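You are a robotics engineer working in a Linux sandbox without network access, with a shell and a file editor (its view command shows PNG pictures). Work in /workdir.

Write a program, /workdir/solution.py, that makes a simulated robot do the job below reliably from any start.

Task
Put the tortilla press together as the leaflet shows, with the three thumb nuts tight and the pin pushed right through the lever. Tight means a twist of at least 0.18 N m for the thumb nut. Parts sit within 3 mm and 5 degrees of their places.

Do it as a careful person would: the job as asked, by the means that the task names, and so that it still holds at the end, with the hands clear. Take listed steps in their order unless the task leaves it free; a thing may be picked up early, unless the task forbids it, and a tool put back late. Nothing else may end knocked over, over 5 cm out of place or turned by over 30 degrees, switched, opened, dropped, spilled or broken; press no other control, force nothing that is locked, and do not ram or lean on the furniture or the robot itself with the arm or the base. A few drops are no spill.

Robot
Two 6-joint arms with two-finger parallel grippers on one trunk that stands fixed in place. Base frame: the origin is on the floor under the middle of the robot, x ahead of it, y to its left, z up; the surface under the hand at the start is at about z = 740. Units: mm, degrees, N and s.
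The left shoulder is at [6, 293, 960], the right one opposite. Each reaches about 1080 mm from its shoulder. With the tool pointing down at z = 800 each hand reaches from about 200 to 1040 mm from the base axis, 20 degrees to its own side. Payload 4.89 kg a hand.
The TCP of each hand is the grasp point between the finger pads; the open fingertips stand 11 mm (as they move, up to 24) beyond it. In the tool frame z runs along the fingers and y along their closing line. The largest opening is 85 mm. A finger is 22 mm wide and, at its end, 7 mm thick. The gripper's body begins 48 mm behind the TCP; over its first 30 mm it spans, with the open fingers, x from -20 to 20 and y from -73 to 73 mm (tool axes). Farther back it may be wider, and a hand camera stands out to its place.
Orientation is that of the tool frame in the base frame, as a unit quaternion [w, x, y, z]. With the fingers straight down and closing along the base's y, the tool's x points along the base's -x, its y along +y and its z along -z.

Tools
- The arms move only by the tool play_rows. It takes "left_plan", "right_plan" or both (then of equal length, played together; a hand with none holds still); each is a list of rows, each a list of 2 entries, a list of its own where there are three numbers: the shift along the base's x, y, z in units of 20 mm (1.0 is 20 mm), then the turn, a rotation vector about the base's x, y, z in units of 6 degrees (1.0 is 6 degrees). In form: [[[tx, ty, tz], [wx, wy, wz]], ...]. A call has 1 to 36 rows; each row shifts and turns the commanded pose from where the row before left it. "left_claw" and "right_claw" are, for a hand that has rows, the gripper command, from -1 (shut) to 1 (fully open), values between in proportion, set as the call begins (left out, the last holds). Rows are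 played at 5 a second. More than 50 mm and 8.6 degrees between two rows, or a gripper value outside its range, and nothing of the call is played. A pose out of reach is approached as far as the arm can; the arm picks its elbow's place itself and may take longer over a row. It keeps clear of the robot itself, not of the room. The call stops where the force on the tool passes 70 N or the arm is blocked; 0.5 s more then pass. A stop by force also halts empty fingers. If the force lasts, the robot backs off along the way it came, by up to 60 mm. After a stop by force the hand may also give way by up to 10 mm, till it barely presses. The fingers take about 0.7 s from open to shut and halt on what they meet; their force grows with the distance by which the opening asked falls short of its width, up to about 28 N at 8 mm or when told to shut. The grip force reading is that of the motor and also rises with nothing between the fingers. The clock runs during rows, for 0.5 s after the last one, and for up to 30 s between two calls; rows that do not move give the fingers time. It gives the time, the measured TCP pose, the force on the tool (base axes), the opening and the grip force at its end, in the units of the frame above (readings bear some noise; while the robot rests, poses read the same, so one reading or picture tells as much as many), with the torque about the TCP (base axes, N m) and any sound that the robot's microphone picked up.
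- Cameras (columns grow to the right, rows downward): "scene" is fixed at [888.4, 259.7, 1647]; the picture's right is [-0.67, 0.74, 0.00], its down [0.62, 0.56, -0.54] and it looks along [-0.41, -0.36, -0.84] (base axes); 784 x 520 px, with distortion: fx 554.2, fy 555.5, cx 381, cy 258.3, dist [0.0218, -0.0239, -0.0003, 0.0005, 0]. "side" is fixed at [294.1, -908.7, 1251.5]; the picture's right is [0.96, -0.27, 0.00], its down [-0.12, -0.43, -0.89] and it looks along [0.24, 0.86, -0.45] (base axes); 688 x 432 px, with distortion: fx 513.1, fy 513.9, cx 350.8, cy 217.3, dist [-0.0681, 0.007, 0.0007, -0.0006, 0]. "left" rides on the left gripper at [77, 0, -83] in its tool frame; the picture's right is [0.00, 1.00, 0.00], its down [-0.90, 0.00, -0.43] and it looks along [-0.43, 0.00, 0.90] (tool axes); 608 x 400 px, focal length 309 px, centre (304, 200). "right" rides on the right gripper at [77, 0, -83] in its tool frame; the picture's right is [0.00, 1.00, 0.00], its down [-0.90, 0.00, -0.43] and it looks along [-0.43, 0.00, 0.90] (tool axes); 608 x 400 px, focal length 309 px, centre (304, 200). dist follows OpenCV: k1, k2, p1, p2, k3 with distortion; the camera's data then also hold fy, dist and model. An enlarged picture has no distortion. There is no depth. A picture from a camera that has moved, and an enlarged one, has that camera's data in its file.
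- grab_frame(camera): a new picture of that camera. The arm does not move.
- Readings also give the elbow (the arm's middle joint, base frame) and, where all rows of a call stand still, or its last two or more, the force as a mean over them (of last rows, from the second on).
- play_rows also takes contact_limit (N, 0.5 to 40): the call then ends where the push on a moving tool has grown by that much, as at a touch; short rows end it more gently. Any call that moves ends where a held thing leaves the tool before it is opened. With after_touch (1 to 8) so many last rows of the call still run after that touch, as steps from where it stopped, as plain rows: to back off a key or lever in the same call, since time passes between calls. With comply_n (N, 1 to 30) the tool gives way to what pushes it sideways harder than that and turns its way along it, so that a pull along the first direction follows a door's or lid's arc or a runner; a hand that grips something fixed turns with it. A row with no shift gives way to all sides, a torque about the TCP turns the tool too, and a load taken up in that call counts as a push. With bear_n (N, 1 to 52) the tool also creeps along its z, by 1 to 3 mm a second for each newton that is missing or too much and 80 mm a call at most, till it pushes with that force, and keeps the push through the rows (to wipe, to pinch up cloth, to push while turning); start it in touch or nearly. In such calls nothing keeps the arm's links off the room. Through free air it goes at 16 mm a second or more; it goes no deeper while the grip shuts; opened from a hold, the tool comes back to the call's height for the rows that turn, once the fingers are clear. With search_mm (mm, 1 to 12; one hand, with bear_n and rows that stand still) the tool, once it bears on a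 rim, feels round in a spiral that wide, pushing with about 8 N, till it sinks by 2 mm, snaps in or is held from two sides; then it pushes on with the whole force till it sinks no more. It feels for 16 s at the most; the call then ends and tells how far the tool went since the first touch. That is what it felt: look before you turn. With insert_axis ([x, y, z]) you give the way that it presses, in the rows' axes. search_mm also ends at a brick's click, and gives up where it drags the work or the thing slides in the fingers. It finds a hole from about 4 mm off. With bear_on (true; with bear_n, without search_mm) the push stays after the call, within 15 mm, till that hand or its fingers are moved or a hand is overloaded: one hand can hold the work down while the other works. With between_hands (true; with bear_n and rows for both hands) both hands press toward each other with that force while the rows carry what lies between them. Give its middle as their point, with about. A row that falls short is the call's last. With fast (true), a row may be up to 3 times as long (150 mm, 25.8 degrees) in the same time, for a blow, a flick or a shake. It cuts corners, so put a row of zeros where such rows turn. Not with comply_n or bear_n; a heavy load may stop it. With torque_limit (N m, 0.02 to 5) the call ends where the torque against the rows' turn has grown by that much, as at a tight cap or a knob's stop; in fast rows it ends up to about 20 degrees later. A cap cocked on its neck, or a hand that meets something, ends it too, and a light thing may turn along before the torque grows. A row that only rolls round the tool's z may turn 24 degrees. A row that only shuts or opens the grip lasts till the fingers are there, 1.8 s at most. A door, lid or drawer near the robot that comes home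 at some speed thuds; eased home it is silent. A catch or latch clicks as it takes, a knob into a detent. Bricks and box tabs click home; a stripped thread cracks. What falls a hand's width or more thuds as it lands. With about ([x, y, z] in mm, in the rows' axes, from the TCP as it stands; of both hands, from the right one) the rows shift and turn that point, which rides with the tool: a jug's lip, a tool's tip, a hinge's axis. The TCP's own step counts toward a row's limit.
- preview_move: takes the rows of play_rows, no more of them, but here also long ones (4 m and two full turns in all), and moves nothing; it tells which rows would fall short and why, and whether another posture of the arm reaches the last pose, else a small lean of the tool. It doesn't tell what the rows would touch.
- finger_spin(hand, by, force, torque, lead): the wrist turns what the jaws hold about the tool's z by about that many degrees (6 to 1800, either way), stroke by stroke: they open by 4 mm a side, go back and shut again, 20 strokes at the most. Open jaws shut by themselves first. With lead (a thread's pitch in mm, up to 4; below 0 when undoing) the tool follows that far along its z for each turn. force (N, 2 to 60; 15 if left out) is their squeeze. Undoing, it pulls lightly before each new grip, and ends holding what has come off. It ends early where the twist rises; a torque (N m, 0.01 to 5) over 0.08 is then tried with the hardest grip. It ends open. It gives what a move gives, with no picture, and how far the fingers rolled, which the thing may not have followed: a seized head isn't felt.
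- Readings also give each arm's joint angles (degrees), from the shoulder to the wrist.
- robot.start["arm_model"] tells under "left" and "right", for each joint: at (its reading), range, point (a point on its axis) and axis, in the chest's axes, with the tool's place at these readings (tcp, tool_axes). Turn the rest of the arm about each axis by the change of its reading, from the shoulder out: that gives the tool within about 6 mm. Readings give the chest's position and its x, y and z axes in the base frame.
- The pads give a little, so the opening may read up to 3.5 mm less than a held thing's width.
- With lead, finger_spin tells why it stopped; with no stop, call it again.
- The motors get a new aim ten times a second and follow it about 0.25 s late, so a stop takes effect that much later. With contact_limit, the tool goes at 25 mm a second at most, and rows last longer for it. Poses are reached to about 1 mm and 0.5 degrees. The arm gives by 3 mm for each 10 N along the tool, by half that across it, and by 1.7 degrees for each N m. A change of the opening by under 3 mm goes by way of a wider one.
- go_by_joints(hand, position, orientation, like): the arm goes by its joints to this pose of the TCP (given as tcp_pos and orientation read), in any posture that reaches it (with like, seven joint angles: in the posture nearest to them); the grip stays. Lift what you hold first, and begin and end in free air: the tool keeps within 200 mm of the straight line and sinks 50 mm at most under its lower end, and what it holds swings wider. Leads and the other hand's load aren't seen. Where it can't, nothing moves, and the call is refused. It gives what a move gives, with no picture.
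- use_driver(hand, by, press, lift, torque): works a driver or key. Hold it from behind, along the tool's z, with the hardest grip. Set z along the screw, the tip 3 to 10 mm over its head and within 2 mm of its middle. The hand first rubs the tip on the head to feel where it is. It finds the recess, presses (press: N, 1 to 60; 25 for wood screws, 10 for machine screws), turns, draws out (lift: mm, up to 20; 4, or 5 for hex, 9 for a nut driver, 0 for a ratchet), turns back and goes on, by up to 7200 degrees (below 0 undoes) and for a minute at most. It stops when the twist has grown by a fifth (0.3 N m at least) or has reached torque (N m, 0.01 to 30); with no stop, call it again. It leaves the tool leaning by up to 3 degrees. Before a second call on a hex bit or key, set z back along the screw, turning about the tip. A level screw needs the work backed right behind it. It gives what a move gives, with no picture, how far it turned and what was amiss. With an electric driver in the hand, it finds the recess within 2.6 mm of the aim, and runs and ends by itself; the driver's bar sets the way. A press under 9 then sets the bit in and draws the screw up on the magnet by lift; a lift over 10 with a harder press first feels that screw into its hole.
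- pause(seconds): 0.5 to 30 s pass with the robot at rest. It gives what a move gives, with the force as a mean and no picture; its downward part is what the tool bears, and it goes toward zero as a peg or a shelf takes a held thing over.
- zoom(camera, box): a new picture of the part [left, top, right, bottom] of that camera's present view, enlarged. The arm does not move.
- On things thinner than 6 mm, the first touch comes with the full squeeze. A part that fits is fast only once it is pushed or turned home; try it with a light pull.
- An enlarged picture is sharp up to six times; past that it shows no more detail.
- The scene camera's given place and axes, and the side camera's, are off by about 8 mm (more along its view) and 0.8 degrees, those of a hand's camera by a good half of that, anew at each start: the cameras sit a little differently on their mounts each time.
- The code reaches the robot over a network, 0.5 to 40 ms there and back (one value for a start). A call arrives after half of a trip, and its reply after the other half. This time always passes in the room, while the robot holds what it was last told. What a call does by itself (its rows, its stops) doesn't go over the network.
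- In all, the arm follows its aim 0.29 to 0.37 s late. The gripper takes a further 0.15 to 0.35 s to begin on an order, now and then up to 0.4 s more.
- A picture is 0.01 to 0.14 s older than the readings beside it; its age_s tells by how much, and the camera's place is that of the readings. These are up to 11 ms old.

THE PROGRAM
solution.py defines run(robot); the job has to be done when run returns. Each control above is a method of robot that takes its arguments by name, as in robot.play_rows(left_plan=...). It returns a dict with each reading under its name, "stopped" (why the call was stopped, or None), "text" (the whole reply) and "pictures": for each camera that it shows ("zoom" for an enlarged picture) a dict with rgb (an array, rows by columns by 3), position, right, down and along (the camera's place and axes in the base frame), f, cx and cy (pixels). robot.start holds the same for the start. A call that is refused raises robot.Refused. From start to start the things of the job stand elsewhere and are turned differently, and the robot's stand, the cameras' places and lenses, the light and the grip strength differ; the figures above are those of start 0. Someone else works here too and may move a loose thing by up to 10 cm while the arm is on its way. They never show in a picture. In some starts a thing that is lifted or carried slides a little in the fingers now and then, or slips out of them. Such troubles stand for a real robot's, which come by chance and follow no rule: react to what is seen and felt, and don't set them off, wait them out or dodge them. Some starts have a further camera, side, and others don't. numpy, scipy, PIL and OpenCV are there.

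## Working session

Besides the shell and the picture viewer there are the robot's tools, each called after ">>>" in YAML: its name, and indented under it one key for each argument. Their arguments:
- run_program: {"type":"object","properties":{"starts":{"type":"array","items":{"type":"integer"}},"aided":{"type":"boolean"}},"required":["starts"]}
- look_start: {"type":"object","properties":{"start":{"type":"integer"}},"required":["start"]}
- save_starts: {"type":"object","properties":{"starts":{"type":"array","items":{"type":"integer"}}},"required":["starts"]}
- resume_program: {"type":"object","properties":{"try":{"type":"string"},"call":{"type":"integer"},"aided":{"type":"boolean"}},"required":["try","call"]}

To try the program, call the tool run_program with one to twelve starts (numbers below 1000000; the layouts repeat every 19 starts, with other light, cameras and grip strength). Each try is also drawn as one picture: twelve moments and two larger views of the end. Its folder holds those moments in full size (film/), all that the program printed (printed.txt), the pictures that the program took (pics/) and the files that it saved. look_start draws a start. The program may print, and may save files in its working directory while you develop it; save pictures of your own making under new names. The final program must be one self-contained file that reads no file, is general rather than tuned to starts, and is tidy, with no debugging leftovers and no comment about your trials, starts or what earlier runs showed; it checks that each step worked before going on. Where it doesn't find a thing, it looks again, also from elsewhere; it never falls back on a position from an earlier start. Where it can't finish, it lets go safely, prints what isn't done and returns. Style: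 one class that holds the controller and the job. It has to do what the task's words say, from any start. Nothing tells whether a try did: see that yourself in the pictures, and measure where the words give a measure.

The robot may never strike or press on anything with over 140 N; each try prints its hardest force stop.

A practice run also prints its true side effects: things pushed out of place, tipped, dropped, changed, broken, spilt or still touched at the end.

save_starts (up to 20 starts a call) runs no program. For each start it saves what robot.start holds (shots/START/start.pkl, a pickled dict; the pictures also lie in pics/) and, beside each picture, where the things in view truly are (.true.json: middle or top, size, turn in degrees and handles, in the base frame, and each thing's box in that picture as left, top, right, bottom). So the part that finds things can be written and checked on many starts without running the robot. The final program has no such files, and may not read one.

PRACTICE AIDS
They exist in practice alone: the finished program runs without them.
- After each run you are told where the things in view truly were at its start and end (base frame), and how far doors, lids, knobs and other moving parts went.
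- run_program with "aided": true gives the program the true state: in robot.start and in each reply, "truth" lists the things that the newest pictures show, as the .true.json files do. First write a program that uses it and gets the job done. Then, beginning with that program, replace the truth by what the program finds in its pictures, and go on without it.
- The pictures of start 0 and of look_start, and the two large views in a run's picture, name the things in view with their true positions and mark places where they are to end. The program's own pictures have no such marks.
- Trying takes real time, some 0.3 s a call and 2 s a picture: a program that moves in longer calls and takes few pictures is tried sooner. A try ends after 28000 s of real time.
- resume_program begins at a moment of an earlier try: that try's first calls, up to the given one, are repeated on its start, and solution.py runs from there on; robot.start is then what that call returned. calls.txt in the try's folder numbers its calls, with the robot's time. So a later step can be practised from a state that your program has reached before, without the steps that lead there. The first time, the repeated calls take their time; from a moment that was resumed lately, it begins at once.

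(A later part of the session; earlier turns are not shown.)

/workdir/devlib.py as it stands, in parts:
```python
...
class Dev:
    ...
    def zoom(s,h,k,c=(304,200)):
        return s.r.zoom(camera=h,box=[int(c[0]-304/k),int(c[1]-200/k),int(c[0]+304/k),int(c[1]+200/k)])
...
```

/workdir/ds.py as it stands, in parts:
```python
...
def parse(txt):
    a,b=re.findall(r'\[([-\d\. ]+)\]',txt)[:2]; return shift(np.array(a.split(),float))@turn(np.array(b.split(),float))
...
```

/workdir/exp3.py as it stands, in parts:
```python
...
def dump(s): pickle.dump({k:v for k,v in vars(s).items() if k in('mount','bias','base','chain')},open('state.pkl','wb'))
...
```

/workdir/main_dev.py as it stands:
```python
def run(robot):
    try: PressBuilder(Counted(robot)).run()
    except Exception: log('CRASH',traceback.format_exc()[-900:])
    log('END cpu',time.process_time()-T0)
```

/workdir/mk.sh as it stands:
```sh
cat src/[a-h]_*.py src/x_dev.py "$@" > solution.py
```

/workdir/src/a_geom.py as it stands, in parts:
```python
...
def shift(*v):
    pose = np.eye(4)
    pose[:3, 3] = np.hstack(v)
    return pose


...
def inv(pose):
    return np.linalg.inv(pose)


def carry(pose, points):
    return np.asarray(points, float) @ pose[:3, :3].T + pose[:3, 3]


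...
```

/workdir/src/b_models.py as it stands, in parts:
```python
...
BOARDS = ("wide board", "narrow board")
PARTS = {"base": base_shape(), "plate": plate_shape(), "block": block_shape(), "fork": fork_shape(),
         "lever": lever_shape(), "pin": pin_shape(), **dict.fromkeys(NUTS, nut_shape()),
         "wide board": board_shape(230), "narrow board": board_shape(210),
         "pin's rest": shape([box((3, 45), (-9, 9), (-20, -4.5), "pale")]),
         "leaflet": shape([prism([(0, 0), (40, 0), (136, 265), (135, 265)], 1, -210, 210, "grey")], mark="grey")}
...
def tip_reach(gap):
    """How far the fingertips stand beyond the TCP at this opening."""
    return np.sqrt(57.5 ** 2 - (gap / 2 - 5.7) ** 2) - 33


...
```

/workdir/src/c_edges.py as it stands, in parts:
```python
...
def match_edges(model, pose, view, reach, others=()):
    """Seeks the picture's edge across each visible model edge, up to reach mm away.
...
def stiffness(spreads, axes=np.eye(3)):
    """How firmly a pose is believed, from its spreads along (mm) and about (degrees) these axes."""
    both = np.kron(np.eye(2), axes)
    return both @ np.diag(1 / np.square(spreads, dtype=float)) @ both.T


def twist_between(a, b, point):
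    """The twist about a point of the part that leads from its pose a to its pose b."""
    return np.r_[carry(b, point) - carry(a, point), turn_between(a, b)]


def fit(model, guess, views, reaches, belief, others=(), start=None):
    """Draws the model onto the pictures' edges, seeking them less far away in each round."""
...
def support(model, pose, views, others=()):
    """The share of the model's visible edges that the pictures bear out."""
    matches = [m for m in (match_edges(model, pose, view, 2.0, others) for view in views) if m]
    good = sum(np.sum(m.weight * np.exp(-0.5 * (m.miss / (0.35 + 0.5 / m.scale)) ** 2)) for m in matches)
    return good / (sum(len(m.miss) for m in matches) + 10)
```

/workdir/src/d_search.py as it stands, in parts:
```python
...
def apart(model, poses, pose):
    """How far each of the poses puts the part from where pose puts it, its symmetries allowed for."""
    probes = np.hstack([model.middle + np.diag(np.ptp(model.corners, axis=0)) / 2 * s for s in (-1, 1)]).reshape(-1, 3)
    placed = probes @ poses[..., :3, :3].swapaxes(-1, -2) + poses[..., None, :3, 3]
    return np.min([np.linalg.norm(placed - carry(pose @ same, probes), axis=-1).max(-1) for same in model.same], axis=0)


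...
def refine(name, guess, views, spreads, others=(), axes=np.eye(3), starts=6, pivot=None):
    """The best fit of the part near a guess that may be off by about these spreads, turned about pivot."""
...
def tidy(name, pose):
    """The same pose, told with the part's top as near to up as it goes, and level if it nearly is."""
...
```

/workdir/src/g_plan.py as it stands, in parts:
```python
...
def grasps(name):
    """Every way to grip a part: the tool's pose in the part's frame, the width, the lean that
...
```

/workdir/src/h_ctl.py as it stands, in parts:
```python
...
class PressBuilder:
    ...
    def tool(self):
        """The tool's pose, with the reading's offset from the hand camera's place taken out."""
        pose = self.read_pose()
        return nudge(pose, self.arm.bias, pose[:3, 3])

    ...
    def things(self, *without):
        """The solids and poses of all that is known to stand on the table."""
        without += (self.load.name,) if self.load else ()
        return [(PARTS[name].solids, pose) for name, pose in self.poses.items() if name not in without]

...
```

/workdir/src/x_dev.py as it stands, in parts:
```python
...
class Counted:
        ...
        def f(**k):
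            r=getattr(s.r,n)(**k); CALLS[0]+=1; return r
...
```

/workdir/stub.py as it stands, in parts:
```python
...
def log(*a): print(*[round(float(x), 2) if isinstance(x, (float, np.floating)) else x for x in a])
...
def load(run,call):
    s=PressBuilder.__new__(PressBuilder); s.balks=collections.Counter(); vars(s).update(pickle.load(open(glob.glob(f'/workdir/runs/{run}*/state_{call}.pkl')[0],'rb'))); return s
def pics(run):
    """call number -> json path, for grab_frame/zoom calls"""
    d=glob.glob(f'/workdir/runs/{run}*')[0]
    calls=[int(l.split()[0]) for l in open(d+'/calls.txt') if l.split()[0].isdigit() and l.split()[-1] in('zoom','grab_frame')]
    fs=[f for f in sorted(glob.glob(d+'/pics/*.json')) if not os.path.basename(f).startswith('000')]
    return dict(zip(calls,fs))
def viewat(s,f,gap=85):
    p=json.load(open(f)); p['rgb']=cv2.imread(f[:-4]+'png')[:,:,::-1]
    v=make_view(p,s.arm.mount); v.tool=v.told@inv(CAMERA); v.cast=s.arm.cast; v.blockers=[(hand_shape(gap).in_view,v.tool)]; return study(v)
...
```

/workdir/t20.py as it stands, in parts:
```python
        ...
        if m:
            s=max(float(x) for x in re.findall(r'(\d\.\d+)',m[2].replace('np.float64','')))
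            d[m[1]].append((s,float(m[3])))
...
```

```bash
cd /workdir && grep -h -E "grip (pin|lever)|before (pin|lever)|find pin" runs/026_start48/log.txt runs/026_start52/log.txt runs/026_start47/log.txt | sed 's/np.float64//g; s/  */ /g' | cut -c1-170 | head -44; python3 - <<'E'
import glob,cv2,numpy as np
fs=[glob.glob(f'/workdir/runs/026_start{r}/ov_*_c{c}_*.jpg')[0] for r,c in ((48,549),(48,602),(48,622),(52,614),(52,632))]+sorted(glob.glob('/workdir/runs/026_start47/ov_*held_pin.jpg'))[:1]
ims=[cv2.resize(cv2.imread(f),(608,400)) for f in fs]
cv2.imwrite('/workdir/view/a.png',np.vstack([np.hstack(ims[:3]),np.hstack(ims[3:])]))
E
```

```text
[543] before lever 0.88 [-0.34 -0.05 -0.75 0.31 -1.17 0.01]
[549] grip lever 0.67 0.72 [-0. -0.2 0. -0. -0. -0.2] [ 9.2 -0.2 0.1 -0. -1.7 -0.4]
[553] grip lever 0.64 0.73 [ 0. 0. -0.1 0. 0. 0. ] [-0. 0. -2.8 0. 2.6 0.1]
[568] before lever 0.84 [ 0.02 -0.34 -0.08 0.03 -0.16 -0.03]
[595] find pin [ 648.8 -149.3 768.2][-2.6 4.1 87.4] [0.68, 0.68] merit 0.69 off 2.8
[598] before pin 0.62 [ 0.17 -0.31 1.08 1.04 0.09 1.27]
[602] grip pin 0.62 0.66 [ 0.3 -0.2 0.1 0. -0.1 0.4] [ 0.3 -0.3 2.8 0.1 3. -0.2]
[606] grip pin 0.69 0.73 [-0.1 0.1 0. 0. -0.2 -0.1] [-0.6 0.1 -1.2 0. -3.5 -0.1]
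[622] grip pin 0.68 0.77 [ 0.2 0. -0.1 0. -0.1 -0.1] [ 1.1 0.2 -5. -0. -7.7 -0.1]
[656] find pin [ 493.6 -126.4 757.3][-2.2 5.9 32.7] [0.81, 0.81] merit 0.78 off 4.45
[659] before pin 0.78 [ 0.22 0.31 0.15 -0.11 0.03 -0.02]
[665] grip pin 0.64 0.7 [-0.6 0.1 -0.3 -0. 0.3 -0.6] [-0.4 0.2 -0.7 -0. 1.3 -0.4]
[669] grip pin 0.74 0.72 [-0. -0. 0.1 -0. -0.2 -0.2] [ 0.1 -0. 1.4 0. 2.8 -0.2]
[683] find pin [464.9 61.6 828.6][-0. 0.7 88.5] [0.84, 0.84, 0.84] merit 0.58 off 0.82
[699] find pin [465.1 61.3 828.3][ 0.5 1.1 88.4] [0.83, 0.83, 0.57] merit 0.56 off 0.94
[570] before lever 0.9 [-0.14 0.25 0.15 0.28 0.66 -0. ]
[576] grip lever 0.67 0.73 [ 0.1 0.2 -0. 0. 0.1 -0. ] [ 1.4 0.2 -0.6 0. 0.9 -0. ]
[581] grip lever 0.71 0.73 [ 0.7 0. -0.1 -0. -0.1 0.1] [ 1. 0.1 -2.3 -0. -0.6 -0. ]
[604] find pin [ 545. -149. 766.3][-1.1 -0.4 89.7] [0.86, 0.86] merit 0.78 off 2.27
[607] before pin 0.79 [-0.34 -0.14 0.89 -0.38 0.06 0.08]
[614] grip pin 0.61 0.65 [-0.6 0.6 -0.2 -0. 0.2 -0.5] [ 1.2 0.6 0.5 -0.1 6.9 -0.3]
[618] grip pin 0.64 0.65 [ 0. 0. -0.1 -0. -0. 0.2] [ 2.1 -0.1 -2.1 0. 0.7 0. ]
[632] grip pin 0.64 0.65 [ 0. -0.1 -0. -0. 0.1 0.2] [ 0.7 -0.2 -1. -0. -0.1 0.3]
[666] find pin [ 431. -126.4 758.1][-1. 6.6 33. ] [0.79, 0.79] merit 0.72 off 7.83
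[669] before pin 0.74 [ 0.4 0.45 0.21 0.16 -0.16 0.09]
[675] grip pin 0.57 0.61 [-0.3 0.4 -0.1 0. 0.2 -0.7] [ 1.5 0.5 -1.4 0.1 3.2 -0.4]
[679] grip pin 0.62 0.63 [-0.2 0. -0.3 0. 0.1 -0.1] [ 1.2 0. -1.9 0.1 0.3 0. ]
[681] grip pin 0.63 0.64 [-0.1 0.1 -0.1 -0. -0.1 0.2] [-0.2 0.1 -0.5 -0. -1.1 0.4]
[706] find pin [ 430.7 -123.4 757.9][-2.8 5.9 21.3] [0.89, 0.89] merit 0.73 off 5.31
[709] before pin 0.76 [ 0.47 0.12 0.13 0.09 -0.19 0.06]
[714] grip pin 0.57 0.59 [-0.3 -0. -0.2 0. 0.3 0.3] [ 1.4 -0. -2.3 -0. 1.2 0.3]
[718] grip pin 0.62 0.63 [-0.2 0.1 -0.3 -0. 0.2 -0.1] [ 1.8 0.1 -1.1 -0. 3.3 -0. ]
[733] find pin [437.4 31.6 829. ][ 0.1 0.7 97.4] [0.87, 0.87, 0.86] merit 0.55 off 0.71
[749] find pin [437.6 31.6 828.6][-0.1 0.2 97.3] [0.86, 0.85, 0.86] merit 0.54 off 0.56
[528] before lever 0.91 [ 0.43 -0.13 -0.37 -0.41 -0.6 0.03]
[533] grip lever 0.74 0.74 [-0. -0.1 0. -0. -0.1 -0.1] [-0.1 -0.1 -0.2 -0. -0.7 -0.2]
[537] grip lever 0.72 0.74 [ 0. -0. -0. -0. 0.1 0. ] [0. 0. 0.2 0. 1.2 0.1]
[560] find pin [ 595.9 -158.1 766.3][ 0.1 -0.2 95.8] [0.82, 0.82] merit 0.75 off 2.32
[563] before pin 0.77 [ 0.08 0.32 0.34 -0.27 0.05 -0.01]
[567] grip pin 0.62 0.62 [-0.2 0.1 -0.3 -0. 0.2 0. ] [ 0.6 0.1 -1.3 -0.1 0.3 -0.1]
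[571] grip pin 0.69 0.69 [-0. 0. -0.1 -0. -0. 0.1] [ 0.1 0. -0.4 -0. -0.3 0.2]
[586] find pin [507.2 48.8 829.1][-0.2 0.2 91.2] [0.86, 0.86, 0.86] merit 0.53 off 0.65
[602] find pin [507.1 48.6 828.5][-0.2 -0. 91.3] [0.88, 0.88, 0.88] merit 0.53 off 0.71
```

View /workdir/view/a.png

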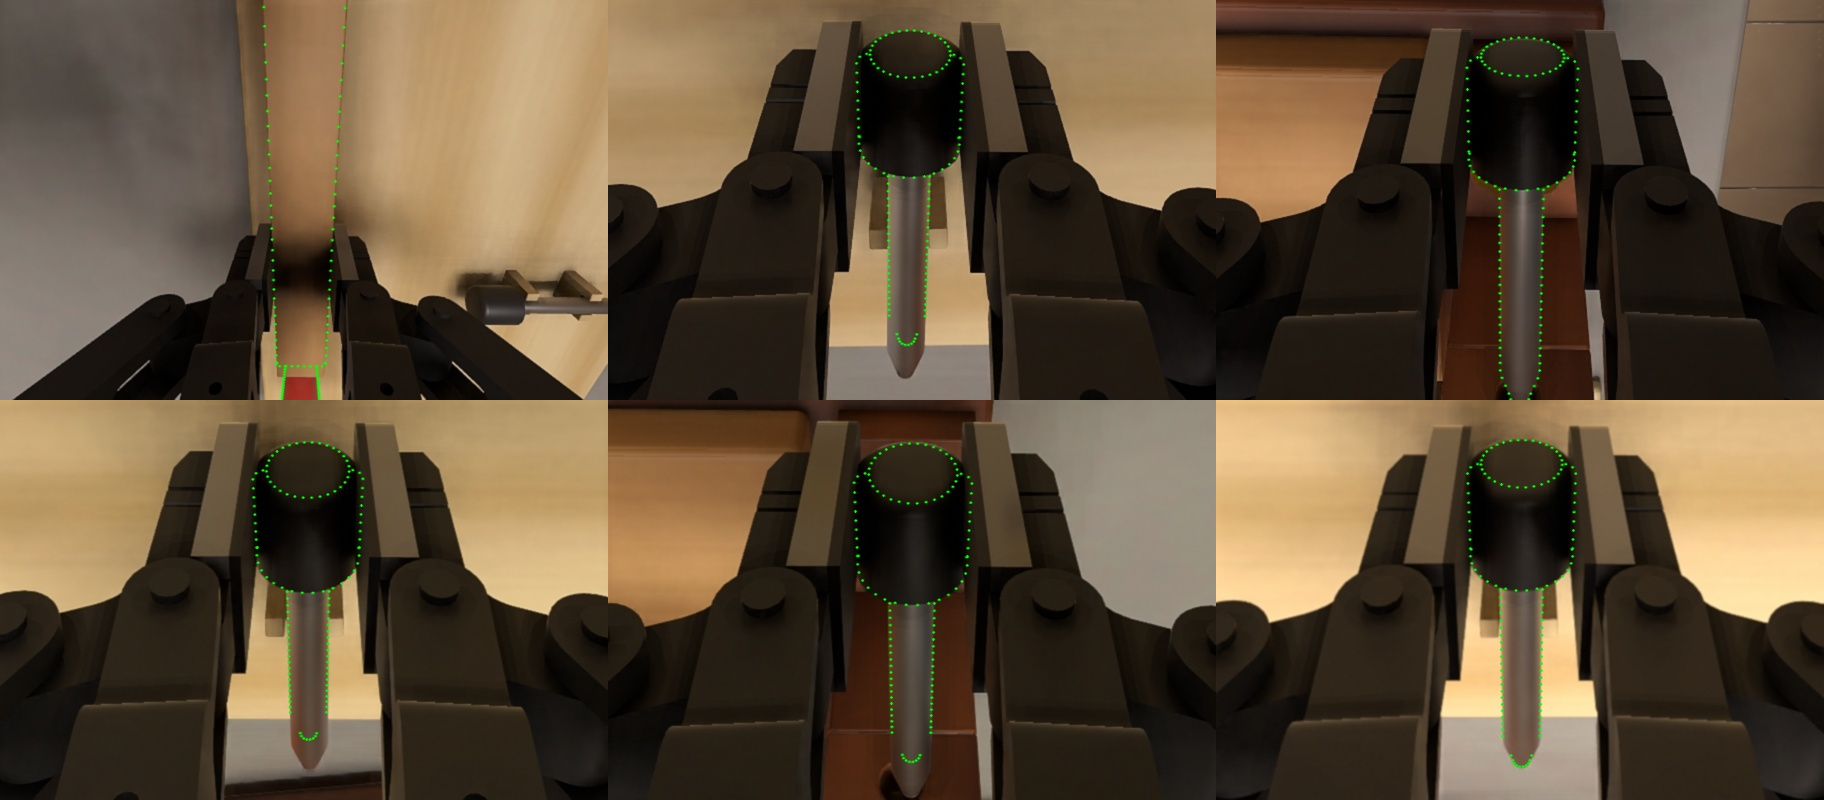

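```bash
cd /workdir && sh mk.sh main_dev.py && cat > ds2.py <<'E'
exec(open('ds.py').read())
out=[];finds=[]
for d in sorted(glob.glob('/workdir/runs/02[56]*')):
    if not os.path.exists(d+'/calls.txt'): continue
    run=os.path.basename(d); P=pics(run); states=sorted(int(f.split('_')[-1][:-4]) for f in glob.glob(d+'/state_*'))
    L=open(d+'/log.txt').read().split('\n'); last=None; held=None; seen=set()
    for l in L:
        m=re.match(r'\[(\d+)\]\s+(find|before|grip|ROUND) ((?:\w+ nut)|\w+) ',l)
        if not m: continue
        k=int(m[1]); name=m[3]
        if m[2]=='ROUND': st=k; continue
        if m[2]=='find':
            last=parse(l[m.end()-1:]); held=None; ks=[c for c in P if c<=k][-2:]
            finds.append((run,st,k,name,last,[P[c] for c in ks]))
        if m[2]=='before': side='left' if json.load(open(P[k]))['position'][1]>1e9 else None
        if m[2]=='grip' and k not in seen:
            seen.add(k); out.append((run,st,k,name,last,P[k],held is None)); held=1
pickle.dump((out,finds),open('ds2.pkl','wb')); print(len(out),len(finds))
E
python3 ds2.py; python3 -c "
import json,glob;print(json.load(open(sorted(glob.glob('/workdir/runs/026_start48/pics/*zoom.json'))[20])))"; grep -c . runs/026_start48/calls.txt; grep -h " slide" runs/026*/log.txt | sed 's/np.float64//g; s/  */ /g' | awk '{print}' | wc -l
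```

```text
328 479
{'position': [539.4, -15.2, 1018.6], 'right': [-0.7055, 0.7087, 0.0041], 'down': [0.6271, 0.6216, 0.4694], 'along': [0.3302, 0.3336, -0.883], 'f': 376.9, 'cx': 241.7, 'cy': 244.2, 'age_s': 0.021}
700
164
```

```bash
cd /workdir && cat > t25.py <<'E'
exec(open('ds.py').read())
out,finds=pickle.load(open('ds2.pkl','rb'))
def wsupport(model,pose,views,others=()):
    ms=[m for m in (match_edges(model,pose,v,2.0,others) for v in views) if m]
    ws=[np.maximum(1,np.bincount(m.line)[m.line]/4)**-0.5 for m in ms]
    good=sum(np.sum(w*m.weight*np.exp(-0.5*(m.miss/(0.35+0.5/m.scale))**2)) for m,w in zip(ms,ws))
    return good/(sum(w.sum() for w in ws)+5)
data=[]
for i,(run,st,k,name,last,f,first) in enumerate(out):
    s=load(run,st); model=PARTS[name]
    if first:
        ff=[x for x in finds if x[0]==run and x[2]<k][-1][5]
        sc=[]
        for arm in s.arms:
            s.arm=arm; sc.append(support(model,last,[viewat(s,g) for g in ff]))
        side=int(np.argmax(sc))
    s.arm=s.arms[side]
    if first:
        v=viewat(s,f,27); H=inv(v.tool)@shift(0,0,20)@tidy(name,last)
        g=min(grasps(name),key=lambda g:apart(model,H[None],inv(g.tool))[0] if abs(g.tool[2,2]-inv(H)[2,2])<0.2 else 1e9)
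        G=min((inv(g.tool)@sm for sm in model.same),key=lambda T:np.linalg.norm(T-H))
        ok=apart(model,H[None],G)[0]<4
        G=shift((carry(H,g.tool[:3,3]*0+model.middle)-carry(G,model.middle))*[1,0,1])@G
    if ok: data.append((run,st,k,name,side,f,G,g.width,first))
pickle.dump(data,open('ds3.pkl','wb')); print(len(data))
E
time python3 t25.py && cat > t26.py <<'E'
exec(open('t25.py').read().split('data=[]')[0])
data=pickle.load(open('ds3.pkl','rb'))
for run,st,k,name,side,f,G,width,first in data[int(sys.argv[1])::2]:
    s=load(run,st); s.arm=s.arms[side]; model=PARTS[name]; vs=[viewat(s,f,width)]; T=vs[0].tool; guess=T@G; axes=T[:3,:3]
    oth=s.things(name,*BOARDS); firm=stiffness([0.3,0.3,0.2,0.2,0.3,0.3],axes); pads=carry(inv(G),(0,0,tip_reach(width)-10))
    fits=[fit(model,shift(0,0,-d)@guess,vs,(1.5,1),firm,oth) for d in np.arange(-2,12,1.0)]
    sp=np.array([wsupport(model,F,vs,oth) for F in fits]); b=sp.argmax()
    free=refine(name,guess,vs,[6,0.4,9,0.4,7,0.6],oth,axes,13,pads)
    print(name.split()[-1],run[:3],run[-2:],k,'first' if first else 'later','firm %.2f best %.2f d %d free %.2f'%(sp[2],sp[b],b-2,wsupport(model,free,vs,oth)),twist_between(G,inv(T)@free,pads)[[0,2,4]].round(1),twist_between(G,inv(T)@fits[b],pads)[[0,2,4]].round(1),flush=True)
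E
(python3 t26.py 0 > o0 & python3 t26.py 1 > o1; wait); cat o0 o1 | sort -k1,1 -k2,2n -k3,3n -k4,4n > t26.out; awk '{ if ($9-$7>0.025 || $13-$9>0.06 || $9<0.55) print }' t26.out | sed 's/  */ /g'; wc -l t26.out
```

```text
312
block 025 41 96 first firm 0.56 best 0.86 d -2 free 0.86 [ 0.3 -2.2 -0. ] [ 0.2 -2.1 -0. ]
block 025 41 100 later firm 0.59 best 0.87 d -2 free 0.87 [ 0.2 -2.3 0. ] [ 0.2 -2.2 0. ]
block 025 42 98 first firm 0.80 best 0.85 d -2 free 0.90 [ 1.1 -2. -0.1] [ 0.8 -1.8 -0.1]
block 025 42 102 later firm 0.80 best 0.89 d -2 free 0.90 [ 1.1 -2. -0.1] [ 0.9 -1.9 -0.2]
block 025 42 113 later firm 0.78 best 0.86 d -2 free 0.89 [ 1. -2.1 0.2] [ 0.8 -2. -0.3]
block 025 42 146 first firm 0.47 best 0.66 d -1 free 0.89 [ 1.7 -2.5 -0.7] [ 0.6 -1.5 -0.8]
block 025 42 150 later firm 0.53 best 0.72 d -1 free 0.88 [ 1.8 -2.7 -0.5] [ 0.8 -1.6 -0.9]
block 025 49 97 first firm 0.91 best 0.94 d -1 free 0.94 [ 0.9 -1.2 -0.3] [ 0.8 -1.2 -0.3]
block 025 51 99 first firm 0.29 best 0.88 d -2 free 0.89 [-1. -1.7 -0. ] [-0.8 -1.9 0. ]
block 025 51 103 later firm 0.34 best 0.89 d 5 free 0.90 [-1.1 5.1 0.1] [-1. 5. 0.1]
block 025 57 124 first firm 0.79 best 0.79 d 0 free 0.89 [ 1.2 -1. -0.3] [ 0.7 -0.4 -0.4]
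block 026 46 99 first firm 0.78 best 0.89 d -2 free 0.90 [ 0.7 -1.7 -0.1] [ 0.6 -1.8 -0. ]
block 026 46 103 later firm 0.83 best 0.93 d -2 free 0.93 [ 0.6 -1.6 -0.1] [ 0.6 -1.7 -0.1]
block 026 47 96 first firm 0.79 best 0.85 d -1 free 0.88 [ 0.9 -1.6 -0.4] [ 0.7 -1.4 -0.4]
block 026 47 100 later firm 0.84 best 0.90 d -1 free 0.91 [ 0.9 -1.6 -0.3] [ 0.7 -1.4 -0.3]
block 026 50 95 first firm 0.78 best 0.89 d -2 free 0.90 [-0.1 -1.4 -0.2] [-0.1 -1.6 -0.1]
block 026 50 99 later firm 0.76 best 0.89 d -1 free 0.90 [-0.2 -1.5 -0.1] [-0.2 -1.4 -0.2]
block 026 52 125 first firm 0.90 best 0.93 d -1 free 0.94 [ 0.9 -1.4 -0.3] [ 0.8 -1.3 -0.3]
block 026 52 129 later firm 0.86 best 0.92 d -1 free 0.93 [ 0.9 -1.5 -0.2] [ 0.8 -1.3 -0.2]
block 026 54 95 first firm 0.81 best 0.87 d -1 free 0.87 [ 0.9 -1.5 -0.2] [ 0.6 -1.2 -0.2]
block 026 55 100 first firm 0.48 best 0.86 d -2 free 0.86 [-0.4 -1.9 -0.2] [-0.3 -2. -0.2]
block 026 55 127 first firm 0.31 best 0.86 d -2 free 0.87 [-0.7 -1.7 -0.1] [-0.7 -1.9 -0. ]
block 026 55 131 later firm 0.34 best 0.85 d 5 free 0.91 [-1.2 5.2 -0.3] [-0.7 4.8 -0.1]
block 026 60 96 first firm 0.83 best 0.88 d -2 free 0.89 [ 0.7 -1.6 -0. ] [ 0.6 -1.7 0. ]
block 026 60 100 later firm 0.82 best 0.87 d -1 free 0.87 [ 0.7 -1.7 0.1] [ 0.5 -1.4 -0.1]
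fork 025 39 275 first firm 0.79 best 0.84 d -1 free 0.89 [ 1.2 -2.4 0.4] [ 0.9 -1.9 0.3]
fork 025 39 279 later firm 0.74 best 0.80 d -1 free 0.86 [ 1.5 -2.4 0. ] [ 0.8 -1.8 0.1]
fork 025 41 259 first firm 0.84 best 0.87 d -1 free 0.89 [-0.9 -1. 0.3] [-0.6 -1.1 -0. ]
fork 025 41 263 later firm 0.87 best 0.90 d -2 free 0.92 [-0.9 -1. 0.3] [-0.6 -1.4 0.2]
fork 025 51 318 later firm 0.82 best 0.88 d -1 free 0.88 [-0. -1.5 0.1] [-0.1 -1.3 0. ]
fork 025 62 324 first firm 0.76 best 0.80 d -1 free 0.90 [ 1.1 -1.2 0.2] [ 0.6 -1. 0.1]
fork 025 62 347 first firm 0.74 best 0.85 d -1 free 0.87 [ 0.2 -1.4 0.4] [-0.1 -1.1 0.3]
fork 025 62 370 first firm 0.81 best 0.87 d -1 free 0.88 [-0.2 -1.6 0.3] [-0.1 -1.4 0. ]
fork 025 62 374 later firm 0.81 best 0.89 d -2 free 0.89 [-0.3 -1.6 0.3] [-0.1 -1.8 0.3]
fork 025 63 479 first firm 0.73 best 0.77 d -1 free 0.85 [ 1. -1.5 0.5] [ 0.3 -1.2 0. ]
fork 026 46 263 later firm 0.86 best 0.89 d -1 free 0.90 [ 0.6 -1.5 0. ] [ 0.4 -1.3 0.2]
fork 026 46 292 later firm 0.86 best 0.89 d -2 free 0.90 [-0.5 -1.2 0.6] [-0.3 -1.5 0.5]
fork 026 47 254 first firm 0.80 best 0.86 d -2 free 0.86 [-0.3 -1.7 0.7] [-0.2 -1.7 0.5]
fork 026 47 258 later firm 0.81 best 0.89 d -2 free 0.89 [-0.3 -1.7 0.7] [-0.2 -1.8 0.5]
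fork 026 48 262 first firm 0.82 best 0.89 d -2 free 0.91 [ 0.1 -1.8 0.4] [ 0.1 -1.9 0.4]
fork 026 48 266 later firm 0.81 best 0.87 d -1 free 0.87 [ 0.2 -1.7 0.2] [ 0.1 -1.5 0.1]
fork 026 50 253 first firm 0.26 best 0.36 d 9 free 0.89 [ 1.5 18.9 -0.2] [0. 8.9 0.3]
fork 026 50 257 later firm 0.24 best 0.28 d 11 free 0.85 [ 1.7 24.4 0.2] [-0.1 11.1 0.4]
fork 026 52 291 first firm 0.87 best 0.90 d -1 free 0.89 [ 0. -1.3 0.1] [ 0. -1.2 0.1]
fork 026 52 295 later firm 0.82 best 0.88 d 1 free 0.88 [0.1 1.2 0.5] [0.1 1.1 0.5]
fork 026 60 258 first firm 0.83 best 0.83 d 0 free 0.90 [ 1.3 -1.1 0.2] [ 0.8 -0.6 0.1]
lever 025 39 558 first firm 0.69 best 0.75 d -1 free 0.78 [ 1.8 -0.7 -1.7] [ 0. -0.9 -0.3]
lever 025 39 562 later firm 0.67 best 0.81 d -1 free 0.70 [ 1.1 -1.2 0.3] [-0.1 -1.1 -0.1]
lever 025 41 724 first firm 0.65 best 0.72 d 2 free 0.74 [ 0. 0.7 -2.3] [ 0. 2. -0.2]
lever 025 45 560 first firm 0.67 best 0.69 d -1 free 0.77 [ 0.2 -1.3 -2.3] [ 0. -1. -0.1]
lever 025 45 564 later firm 0.72 best 0.77 d -1 free 0.78 [ 0. -1.5 -0.1] [ 0. -1. 0.]
lever 025 51 607 first firm 0.56 best 0.70 d -1 free 0.78 [ 2.3 -0.9 -2.2] [ 0. -1. -0.1]
lever 025 51 611 later firm 0.60 best 0.76 d -1 free 0.76 [-0.1 -1.6 -0.2] [ 0. -1.1 0. ]
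lever 025 57 578 first firm 0.67 best 0.76 d -1 free 0.77 [ 0.4 -0.5 -1.1] [-0.1 -0.9 -0.3]
lever 025 57 582 later firm 0.69 best 0.78 d -1 free 0.79 [-1.7 -0.5 0.4] [-0.1 -1. -0. ]
lever 025 62 650 first firm 0.64 best 0.64 d 0 free 0.72 [-0.1 0. -2.6] [ 0. -0. -0.1]
lever 025 62 668 first firm 0.70 best 0.78 d -2 free 0.81 [ 2.4 -2.3 -2.7] [ 0.2 -1.9 0.1]
lever 025 62 696 later firm 0.73 best 0.73 d 0 free 0.81 [ 0.8 0.4 -3.6] [-0.2 -0.2 -0.3]
lever 025 63 842 first firm 0.69 best 0.69 d 0 free 0.76 [ 0.1 -0.6 -2.3] [ 0. 0.1 -0.3]
lever 026 48 549 first firm 0.69 best 0.69 d 0 free 0.76 [-0.2 0.1 -2. ] [-0. -0. 0.]
lever 026 54 546 first firm 0.70 best 0.73 d 2 free 0.73 [-0.1 1.2 -0.5] [-0. 2. 0.]
lever 026 60 566 first firm 0.74 best 0.74 d 0 free 0.82 [ 1.6 0.8 -1.9] [ 0. 0.1 -0.2]
nut 025 39 131 first firm 0.29 best 0.89 d -2 free 0.88 [-0.2 -1.8 -0.2] [-0. -1.9 -0.1]
nut 025 39 135 later firm 0.43 best 0.92 d -2 free 0.91 [-0.2 -1.7 -0.2] [-0.1 -1.9 -0.1]
nut 025 39 435 first firm 0.33 best 0.87 d -1 free 0.88 [-0.8 -0.8 -0.3] [-0.5 -1.1 -0. ]
nut 025 39 439 later firm 0.60 best 0.88 d -1 free 0.88 [-0.7 -0.9 -0.3] [-0.5 -1.1 -0.1]
nut 025 41 292 first firm 0.36 best 0.77 d -2 free 0.84 [-1.5 -0.3 -0.1] [-0.3 -1.8 0.4]
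nut 025 41 296 later firm 0.34 best 0.85 d -2 free 0.88 [-1.8 0.1 -0.5] [-0.3 -1.7 0.5]
nut 025 45 293 first firm 0.84 best 0.87 d -1 free 0.88 [-0. -1.2 -0.1] [-0.1 -1.1 -0.1]
nut 025 45 297 later firm 0.85 best 0.89 d -1 free 0.89 [ 0.2 -1.4 0.1] [-0.1 -1.2 -0.1]
nut 025 45 435 first firm 0.73 best 0.87 d -1 free 0.88 [-0.3 -0.9 -0.1] [-0.2 -1. 0. ]
nut 025 45 439 later firm 0.73 best 0.85 d -1 free 0.86 [-0.2 -1. 0.1] [-0.1 -1.1 0.1]
nut 025 49 139 later firm 0.79 best 0.85 d -1 free 0.85 [-0.2 -1. 0.1] [-0.2 -1. 0.1]
nut 025 49 422 first firm 0.24 best 0.83 d -1 free 0.83 [-1. -0.7 -0.2] [-0.6 -1.1 0.1]
nut 025 49 444 first firm 0.80 best 0.85 d -2 free 0.84 [-0.2 -1.2 -0.2] [ 0.2 -1.7 0. ]
nut 025 49 507 first firm 0.80 best 0.84 d -1 free 0.85 [-1.1 -0.1 -0. ] [-0.5 -0.8 0.4]
nut 025 51 141 later firm 0.31 best 0.87 d 3 free 0.86 [-0.3 2.5 -0.2] [-0.4 2.7 -0.2]
nut 025 51 154 later firm 0.15 best 0.87 d 6 free 0.88 [-0.1 6. 1.2] [-0.2 6.1 0.7]
nut 025 51 187 first firm 0.50 best 0.90 d -1 free 0.91 [-0.7 -0.5 -0.1] [-0.4 -0.9 0.1]
nut 025 51 191 later firm 0.84 best 0.90 d -1 free 0.91 [-0.7 -0.6 -0. ] [-0.4 -0.9 0.2]
nut 025 51 352 later firm 0.74 best 0.88 d 1 free 0.88 [-0.1 1.5 -0. ] [0.1 1.2 0.1]
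nut 025 57 319 first firm 0.30 best 0.85 d -1 free 0.85 [-0.8 -0.9 -0.2] [-0.5 -1.2 0.1]
nut 025 57 323 later firm 0.45 best 0.89 d 2 free 0.88 [-0.4 2.4 0.5] [-0.2 2.1 0.2]
nut 025 62 409 later firm 0.62 best 0.87 d -1 free 0.87 [-0.6 -0.6 -0.1] [-0.2 -0.9 0.1]
nut 026 48 301 first firm 0.38 best 0.83 d -2 free 0.87 [-1.5 0.1 -0.3] [-0.3 -1.5 0.5]
nut 026 48 305 later firm 0.42 best 0.86 d -1 free 0.89 [-1.4 -0. -0.1] [-0.6 -0.9 0.1]
nut 026 52 169 later firm 0.87 best 0.90 d -1 free 0.90 [ 0.8 -1.6 0. ] [ 0.5 -1.1 -0.2]
nut 026 52 327 first firm 0.71 best 0.87 d 1 free 0.87 [ 0.3 1.2 -0.1] [ 0.3 1.1 -0. ]
nut 026 52 331 later firm 0.86 best 0.90 d 1 free 0.90 [0.5 1. 0.1] [ 0.4 1.1 -0. ]
nut 026 54 296 first firm 0.27 best 0.87 d -1 free 0.88 [-1. -0.8 0. ] [-0.7 -1.2 0.1]
nut 026 54 300 later firm 0.29 best 0.90 d -1 free 0.90 [-0.9 -1. 0.2] [-0.7 -1.2 0.2]
nut 026 60 414 first firm 0.72 best 0.77 d -1 free 0.83 [ 1.1 -2.7 -1.7] [-0.7 -0.7 -0.1]
nut 026 72 135 first firm 0.31 best 0.86 d -2 free 0.87 [-1. -1.1 -0.4] [-0.4 -1.8 0.1]
nut 026 72 173 first firm 0.56 best 0.68 d -1 free 0.69 [ 0.2 -1.2 0.2] [ 0.1 -1. 0. ]
nut 026 72 177 later firm 0.69 best 0.81 d -1 free 0.81 [ 0.3 -1.3 0.5] [ 0.1 -1.1 0.1]
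pin 025 39 591 first firm 0.48 best 0.74 d -2 free 0.73 [-0.3 -1.7 0.2] [-0. -2.1 0.3]
pin 025 39 595 later firm 0.55 best 0.65 d -2 free 0.60 [ 4.5 -10.1 7.5] [-0. -2.1 0.2]
pin 025 41 756 first firm 0.66 best 0.70 d -1 free 0.73 [ 0.2 -1.4 1.5] [-0. -0.9 -0. ]
pin 025 41 760 later firm 0.66 best 0.73 d -2 free 0.73 [ 1.1 -2.4 1.9] [ 0.3 -1.8 0.1]
pin 025 42 640 first firm 0.53 best 0.73 d -2 free 0.64 [-2.1 1.4 -1.2] [-0.2 -2.2 0.5]
pin 025 42 644 later firm 0.49 best 0.75 d -2 free 0.73 [-0.1 -2.5 0.7] [ 0.1 -2.3 0.4]
pin 025 45 604 later firm 0.56 best 0.57 d -1 free 0.68 [ 2.9 -9.4 14.8] [-0.1 -0.9 -0.2]
pin 025 51 641 first firm 0.60 best 0.71 d -2 free 0.71 [-0.2 -1.2 0.3] [ 0.4 -2. 0.5]
pin 025 51 645 later firm 0.61 best 0.70 d -1 free 0.72 [ 1. -3.5 1.6] [-0.1 -1.2 0.3]
pin 025 57 617 first firm 0.42 best 0.66 d -2 free 0.61 [-2.5 0.8 -1.2] [-0.4 -2.2 0.1]
pin 025 57 621 later firm 0.43 best 0.66 d -2 free 0.67 [ 2.3 -7.6 2.7] [-0.3 -2.1 -0.2]
pin 025 62 764 first firm 0.39 best 0.58 d -2 free 0.74 [ 0. -1.6 0.4] [ 0.2 -2. 0.3]
pin 025 62 768 later firm 0.51 best 0.69 d -2 free 0.74 [ 1.2 -2.7 0.4] [ 0.1 -1.8 0.1]
pin 025 63 881 first firm 0.50 best 0.69 d -2 free 0.70 [ 0.6 -2.6 0.3] [ 0.1 -2. -0.1]
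pin 025 63 885 later firm 0.55 best 0.71 d -2 free 0.71 [ 0.8 -3.1 0.6] [ 0.1 -2.1 0. ]
pin 026 46 640 first firm 0.48 best 0.71 d -2 free 0.70 [-1. -1. -1.3] [-0.2 -2.1 0.1]
pin 026 46 644 later firm 0.51 best 0.70 d -2 free 0.77 [ 2.2 -5.8 8.3] [-0. -2.2 0.2]
pin 026 47 567 first firm 0.52 best 0.71 d -2 free 0.64 [-1.6 0.8 -1.3] [ 0.1 -2.1 0.2]
pin 026 47 571 later firm 0.56 best 0.72 d -2 free 0.71 [ 0.2 -2.5 0.5] [ 0. -2. -0.]
pin 026 48 602 first firm 0.66 best 0.73 d 2 free 0.71 [-0.7 1.7 3.3] [-0.4 1.9 -0. ]
pin 026 48 606 later firm 0.70 best 0.75 d 1 free 0.74 [-0.9 2. 1.1] [-0.1 1.1 0. ]
pin 026 48 622 later firm 0.68 best 0.75 d 1 free 0.82 [ 0.2 1.5 -4.8] [0.1 1.1 0. ]
pin 026 52 614 first firm 0.39 best 0.43 d -2 free 0.71 [-1.4 -3.2 7.1] [-0.1 -2.1 0.1]
pin 026 52 618 later firm 0.49 best 0.49 d 0 free 0.69 [ 0.2 -5.1 7.1] [-0. 0. -0.1]
pin 026 52 632 later firm 0.44 best 0.53 d -2 free 0.71 [-1.3 -3.4 7.1] [-0.3 -2.2 0.1]
pin 026 52 675 first firm 0.65 best 0.71 d -2 free 0.72 [ 1.2 -3.2 3.7] [ 0.3 -1.8 0.1]
pin 026 52 679 later firm 0.68 best 0.74 d -1 free 0.75 [ 1.4 -3.1 1.1] [-0.1 -1.1 0. ]
pin 026 52 681 later firm 0.67 best 0.73 d -1 free 0.76 [ 1.3 -2.9 0.7] [-0.1 -1.1 -0.1]
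pin 026 54 607 later firm 0.55 best 0.62 d 2 free 0.67 [-3.1 5. -3.4] [-0.1 1.9 -0.2]
pin 026 60 600 first firm 0.52 best 0.52 d 1 free 0.64 [ 5.7 -7.8 15.1] [0.2 1. 0. ]
pin 026 60 623 first firm 0.43 best 0.74 d -2 free 0.70 [-7.4 4.8 -1.2] [-0. -2.2 0.5]
pin 026 60 627 later firm 0.49 best 0.76 d -2 free 0.73 [-1.8 -0.5 0. ] [-0. -2.2 0.4]
plate 025 39 61 first firm 0.66 best 0.68 d -1 free 0.77 [ 0.4 -1.2 0. ] [ 0.2 -0.8 0.1]
plate 025 39 65 later firm 0.61 best 0.61 d 0 free 0.71 [ 0.5 -0.8 0.1] [ 0.3 -0.1 -0.1]
plate 025 41 62 first firm 0.65 best 0.68 d -2 free 0.73 [ 1. -0.8 -0.5] [ 0.2 -1.9 -0.3]
plate 025 41 66 later firm 0.57 best 0.61 d -1 free 0.62 [ 0.6 -0.1 1.1] [ 0.2 -0.8 0.2]
plate 025 42 63 first firm 0.56 best 0.58 d -1 free 0.71 [ 2.3 -1.3 -0.5] [ 0.4 -1.2 -0.3]
plate 025 45 63 first firm 0.55 best 0.68 d -2 free 0.66 [ 1.3 -2.9 -1.8] [ 0.1 -2.1 -0. ]
plate 025 45 67 later firm 0.60 best 0.71 d -2 free 0.71 [ 0.5 -1.7 0.2] [ 0.2 -2. -0.1]
plate 025 49 61 first firm 0.57 best 0.61 d -1 free 0.76 [ 1.9 -1.6 -0.3] [ 0.2 -1.1 0.1]
plate 025 51 64 first firm 0.65 best 0.77 d -2 free 0.72 [ 1.2 -1.8 -0.8] [ 0.3 -1.8 -0.1]
plate 025 51 68 later firm 0.63 best 0.69 d -2 free 0.65 [ 0.5 -0.6 -0.2] [ 0.3 -1.8 -0. ]
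plate 025 53 65 later firm 0.56 best 0.56 d 0 free 0.70 [ 1.8 -0.6 -0.8] [ 0.4 -0.2 -0.2]
plate 025 57 62 first firm 0.59 best 0.65 d -1 free 0.73 [ 1. -1.4 0. ] [ 0.3 -1.1 0.1]
plate 025 57 66 later firm 0.64 best 0.64 d 0 free 0.71 [ 0.8 -1.3 0.6] [ 0.2 -0.2 0. ]
plate 025 62 61 first firm 0.62 best 0.67 d -2 free 0.63 [ 0.3 -0.3 -0.3] [ 0.2 -1.6 -0.2]
plate 025 63 61 first firm 0.64 best 0.65 d -2 free 0.73 [ 0.8 -2. -0.8] [ 0.3 -1.5 -0.1]
plate 025 63 65 later firm 0.57 best 0.58 d -1 free 0.69 [ 1.4 -0.9 -0.6] [ 0.2 -0.8 -0.1]
plate 026 46 62 first firm 0.65 best 0.70 d -1 free 0.72 [ 0.5 -1.1 0.2] [-0. -0.9 0. ]
plate 026 47 62 first firm 0.60 best 0.70 d -1 free 0.68 [-0.9 -1.4 -0.8] [ 0. -1.2 -0.2]
plate 026 47 66 later firm 0.67 best 0.71 d -1 free 0.71 [-0.1 -0.8 -0.2] [-0. -0.9 -0.2]
plate 026 48 66 later firm 0.63 best 0.66 d -1 free 0.71 [-1.2 0.8 1. ] [-0.2 -0.7 -0.1]
plate 026 50 65 later firm 0.72 best 0.76 d -1 free 0.75 [-0.3 -1.1 0.5] [ 0.2 -1.1 0.1]
plate 026 52 62 first firm 0.59 best 0.66 d -1 free 0.73 [ 0.2 -0.5 -0.6] [ 0.1 -0.7 0. ]
plate 026 52 66 later firm 0.69 best 0.69 d -1 free 0.78 [-0.2 -0.1 -0.1] [-0.2 -0.6 0.1]
plate 026 54 61 first firm 0.51 best 0.60 d -2 free 0.68 [ 1.2 -2.6 0. ] [ 0.1 -2.2 0. ]
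plate 026 54 65 later firm 0.51 best 0.59 d -2 free 0.71 [ 1.2 -1.8 0.7] [ 0.1 -2. 0.2]
plate 026 55 61 first firm 0.63 best 0.70 d -1 free 0.74 [ 0.5 -1.4 -0.2] [ 0.2 -1.2 0. ]
plate 026 55 65 later firm 0.61 best 0.68 d -1 free 0.77 [ 1.1 -1.3 0.1] [ 0.2 -1.2 0. ]
plate 026 60 62 first firm 0.55 best 0.66 d -2 free 0.65 [ 1.6 -3.3 -1.6] [ 0.2 -2. -0.1]
plate 026 60 66 later firm 0.53 best 0.65 d -2 free 0.75 [ 1.3 -2.3 -0.2] [ 0.1 -2. 0.1]
plate 026 72 63 first firm 0.60 best 0.60 d 1 free 0.67 [ 2.2 -1.1 -1.4] [0.1 0.6 0.1]
plate 026 72 67 later firm 0.58 best 0.58 d 0 free 0.65 [ 1.9 -0.7 0.1] [0.1 0.1 0.2]
312 t26.out
real	1m8.251s
user	1m7.112s
sys	0m2.572s
```

```bash
cd /workdir; ls; wc -l src/*.py; cat mk.sh; cat ed.py; cat main_dev.py
```

```text
ba.py
cal0.pkl
data
devlib.py
ds.py
ds2.pkl
ds2.py
ds3.pkl
dv.py
e1.py
e2.py
e3.py
e4.py
ed.py
exp1.py
exp2.py
exp3.py
exp3a.py
exp3b.py
exp4.py
exp5.py
exp6.py
geo.pkl
geo.py
geo2.py
lg.sh
m.py
main_dev.py
mk.sh
mont.py
o.py
o0
o1
pics
runs
shots
solution.py
src
src_old
start0
stub.py
t1.py
t10.py
t11.py
t12.py
t13.py
t14.py
t15.py
t16.out
t16.py
t17.out
t17.py
t18.py
t19.py
t2.py
t20.py
t21.py
t22.py
t23.py
t24.py
t24a.out
t24b.out
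t25.py
t26.out
t26.py
t3.py
t4.py
t5.py
t6.py
t7.py
t8.py
t9.py
view
  202 src/a_geom.py
  109 src/b_models.py
  105 src/c_edges.py
  290 src/d_search.py
   48 src/e_room.py
   60 src/f_arm.py
   67 src/g_plan.py
  713 src/h_ctl.py
   32 src/x_dev.py
 1626 total
cat src/[a-h]_*.py src/x_dev.py "$@" > solution.py
def sub(f,a,b,n=1):
    s=open(f).read(); assert s.count(a)>=1,(f,a); assert n==0 or s.count(a)==n,(f,a,s.count(a)); open(f,'w').write(s.replace(a,b))
def block(f,a,b,new):
    s=open(f).read(); i=s.index(a); j=s.index(b,i+1) if b else len(s); open(f,'w').write(s[:i]+new+s[j:])
A,B,C,D,E_,F,G,H=['/workdir/src/'+n+'.py' for n in 'a_geom b_models c_edges d_search e_room f_arm g_plan h_ctl'.split()]
def run(robot):
    try: PressBuilder(Counted(robot)).run()
    except Exception: log('CRASH',traceback.format_exc()[-900:])
    log('END cpu',time.process_time()-T0)
```

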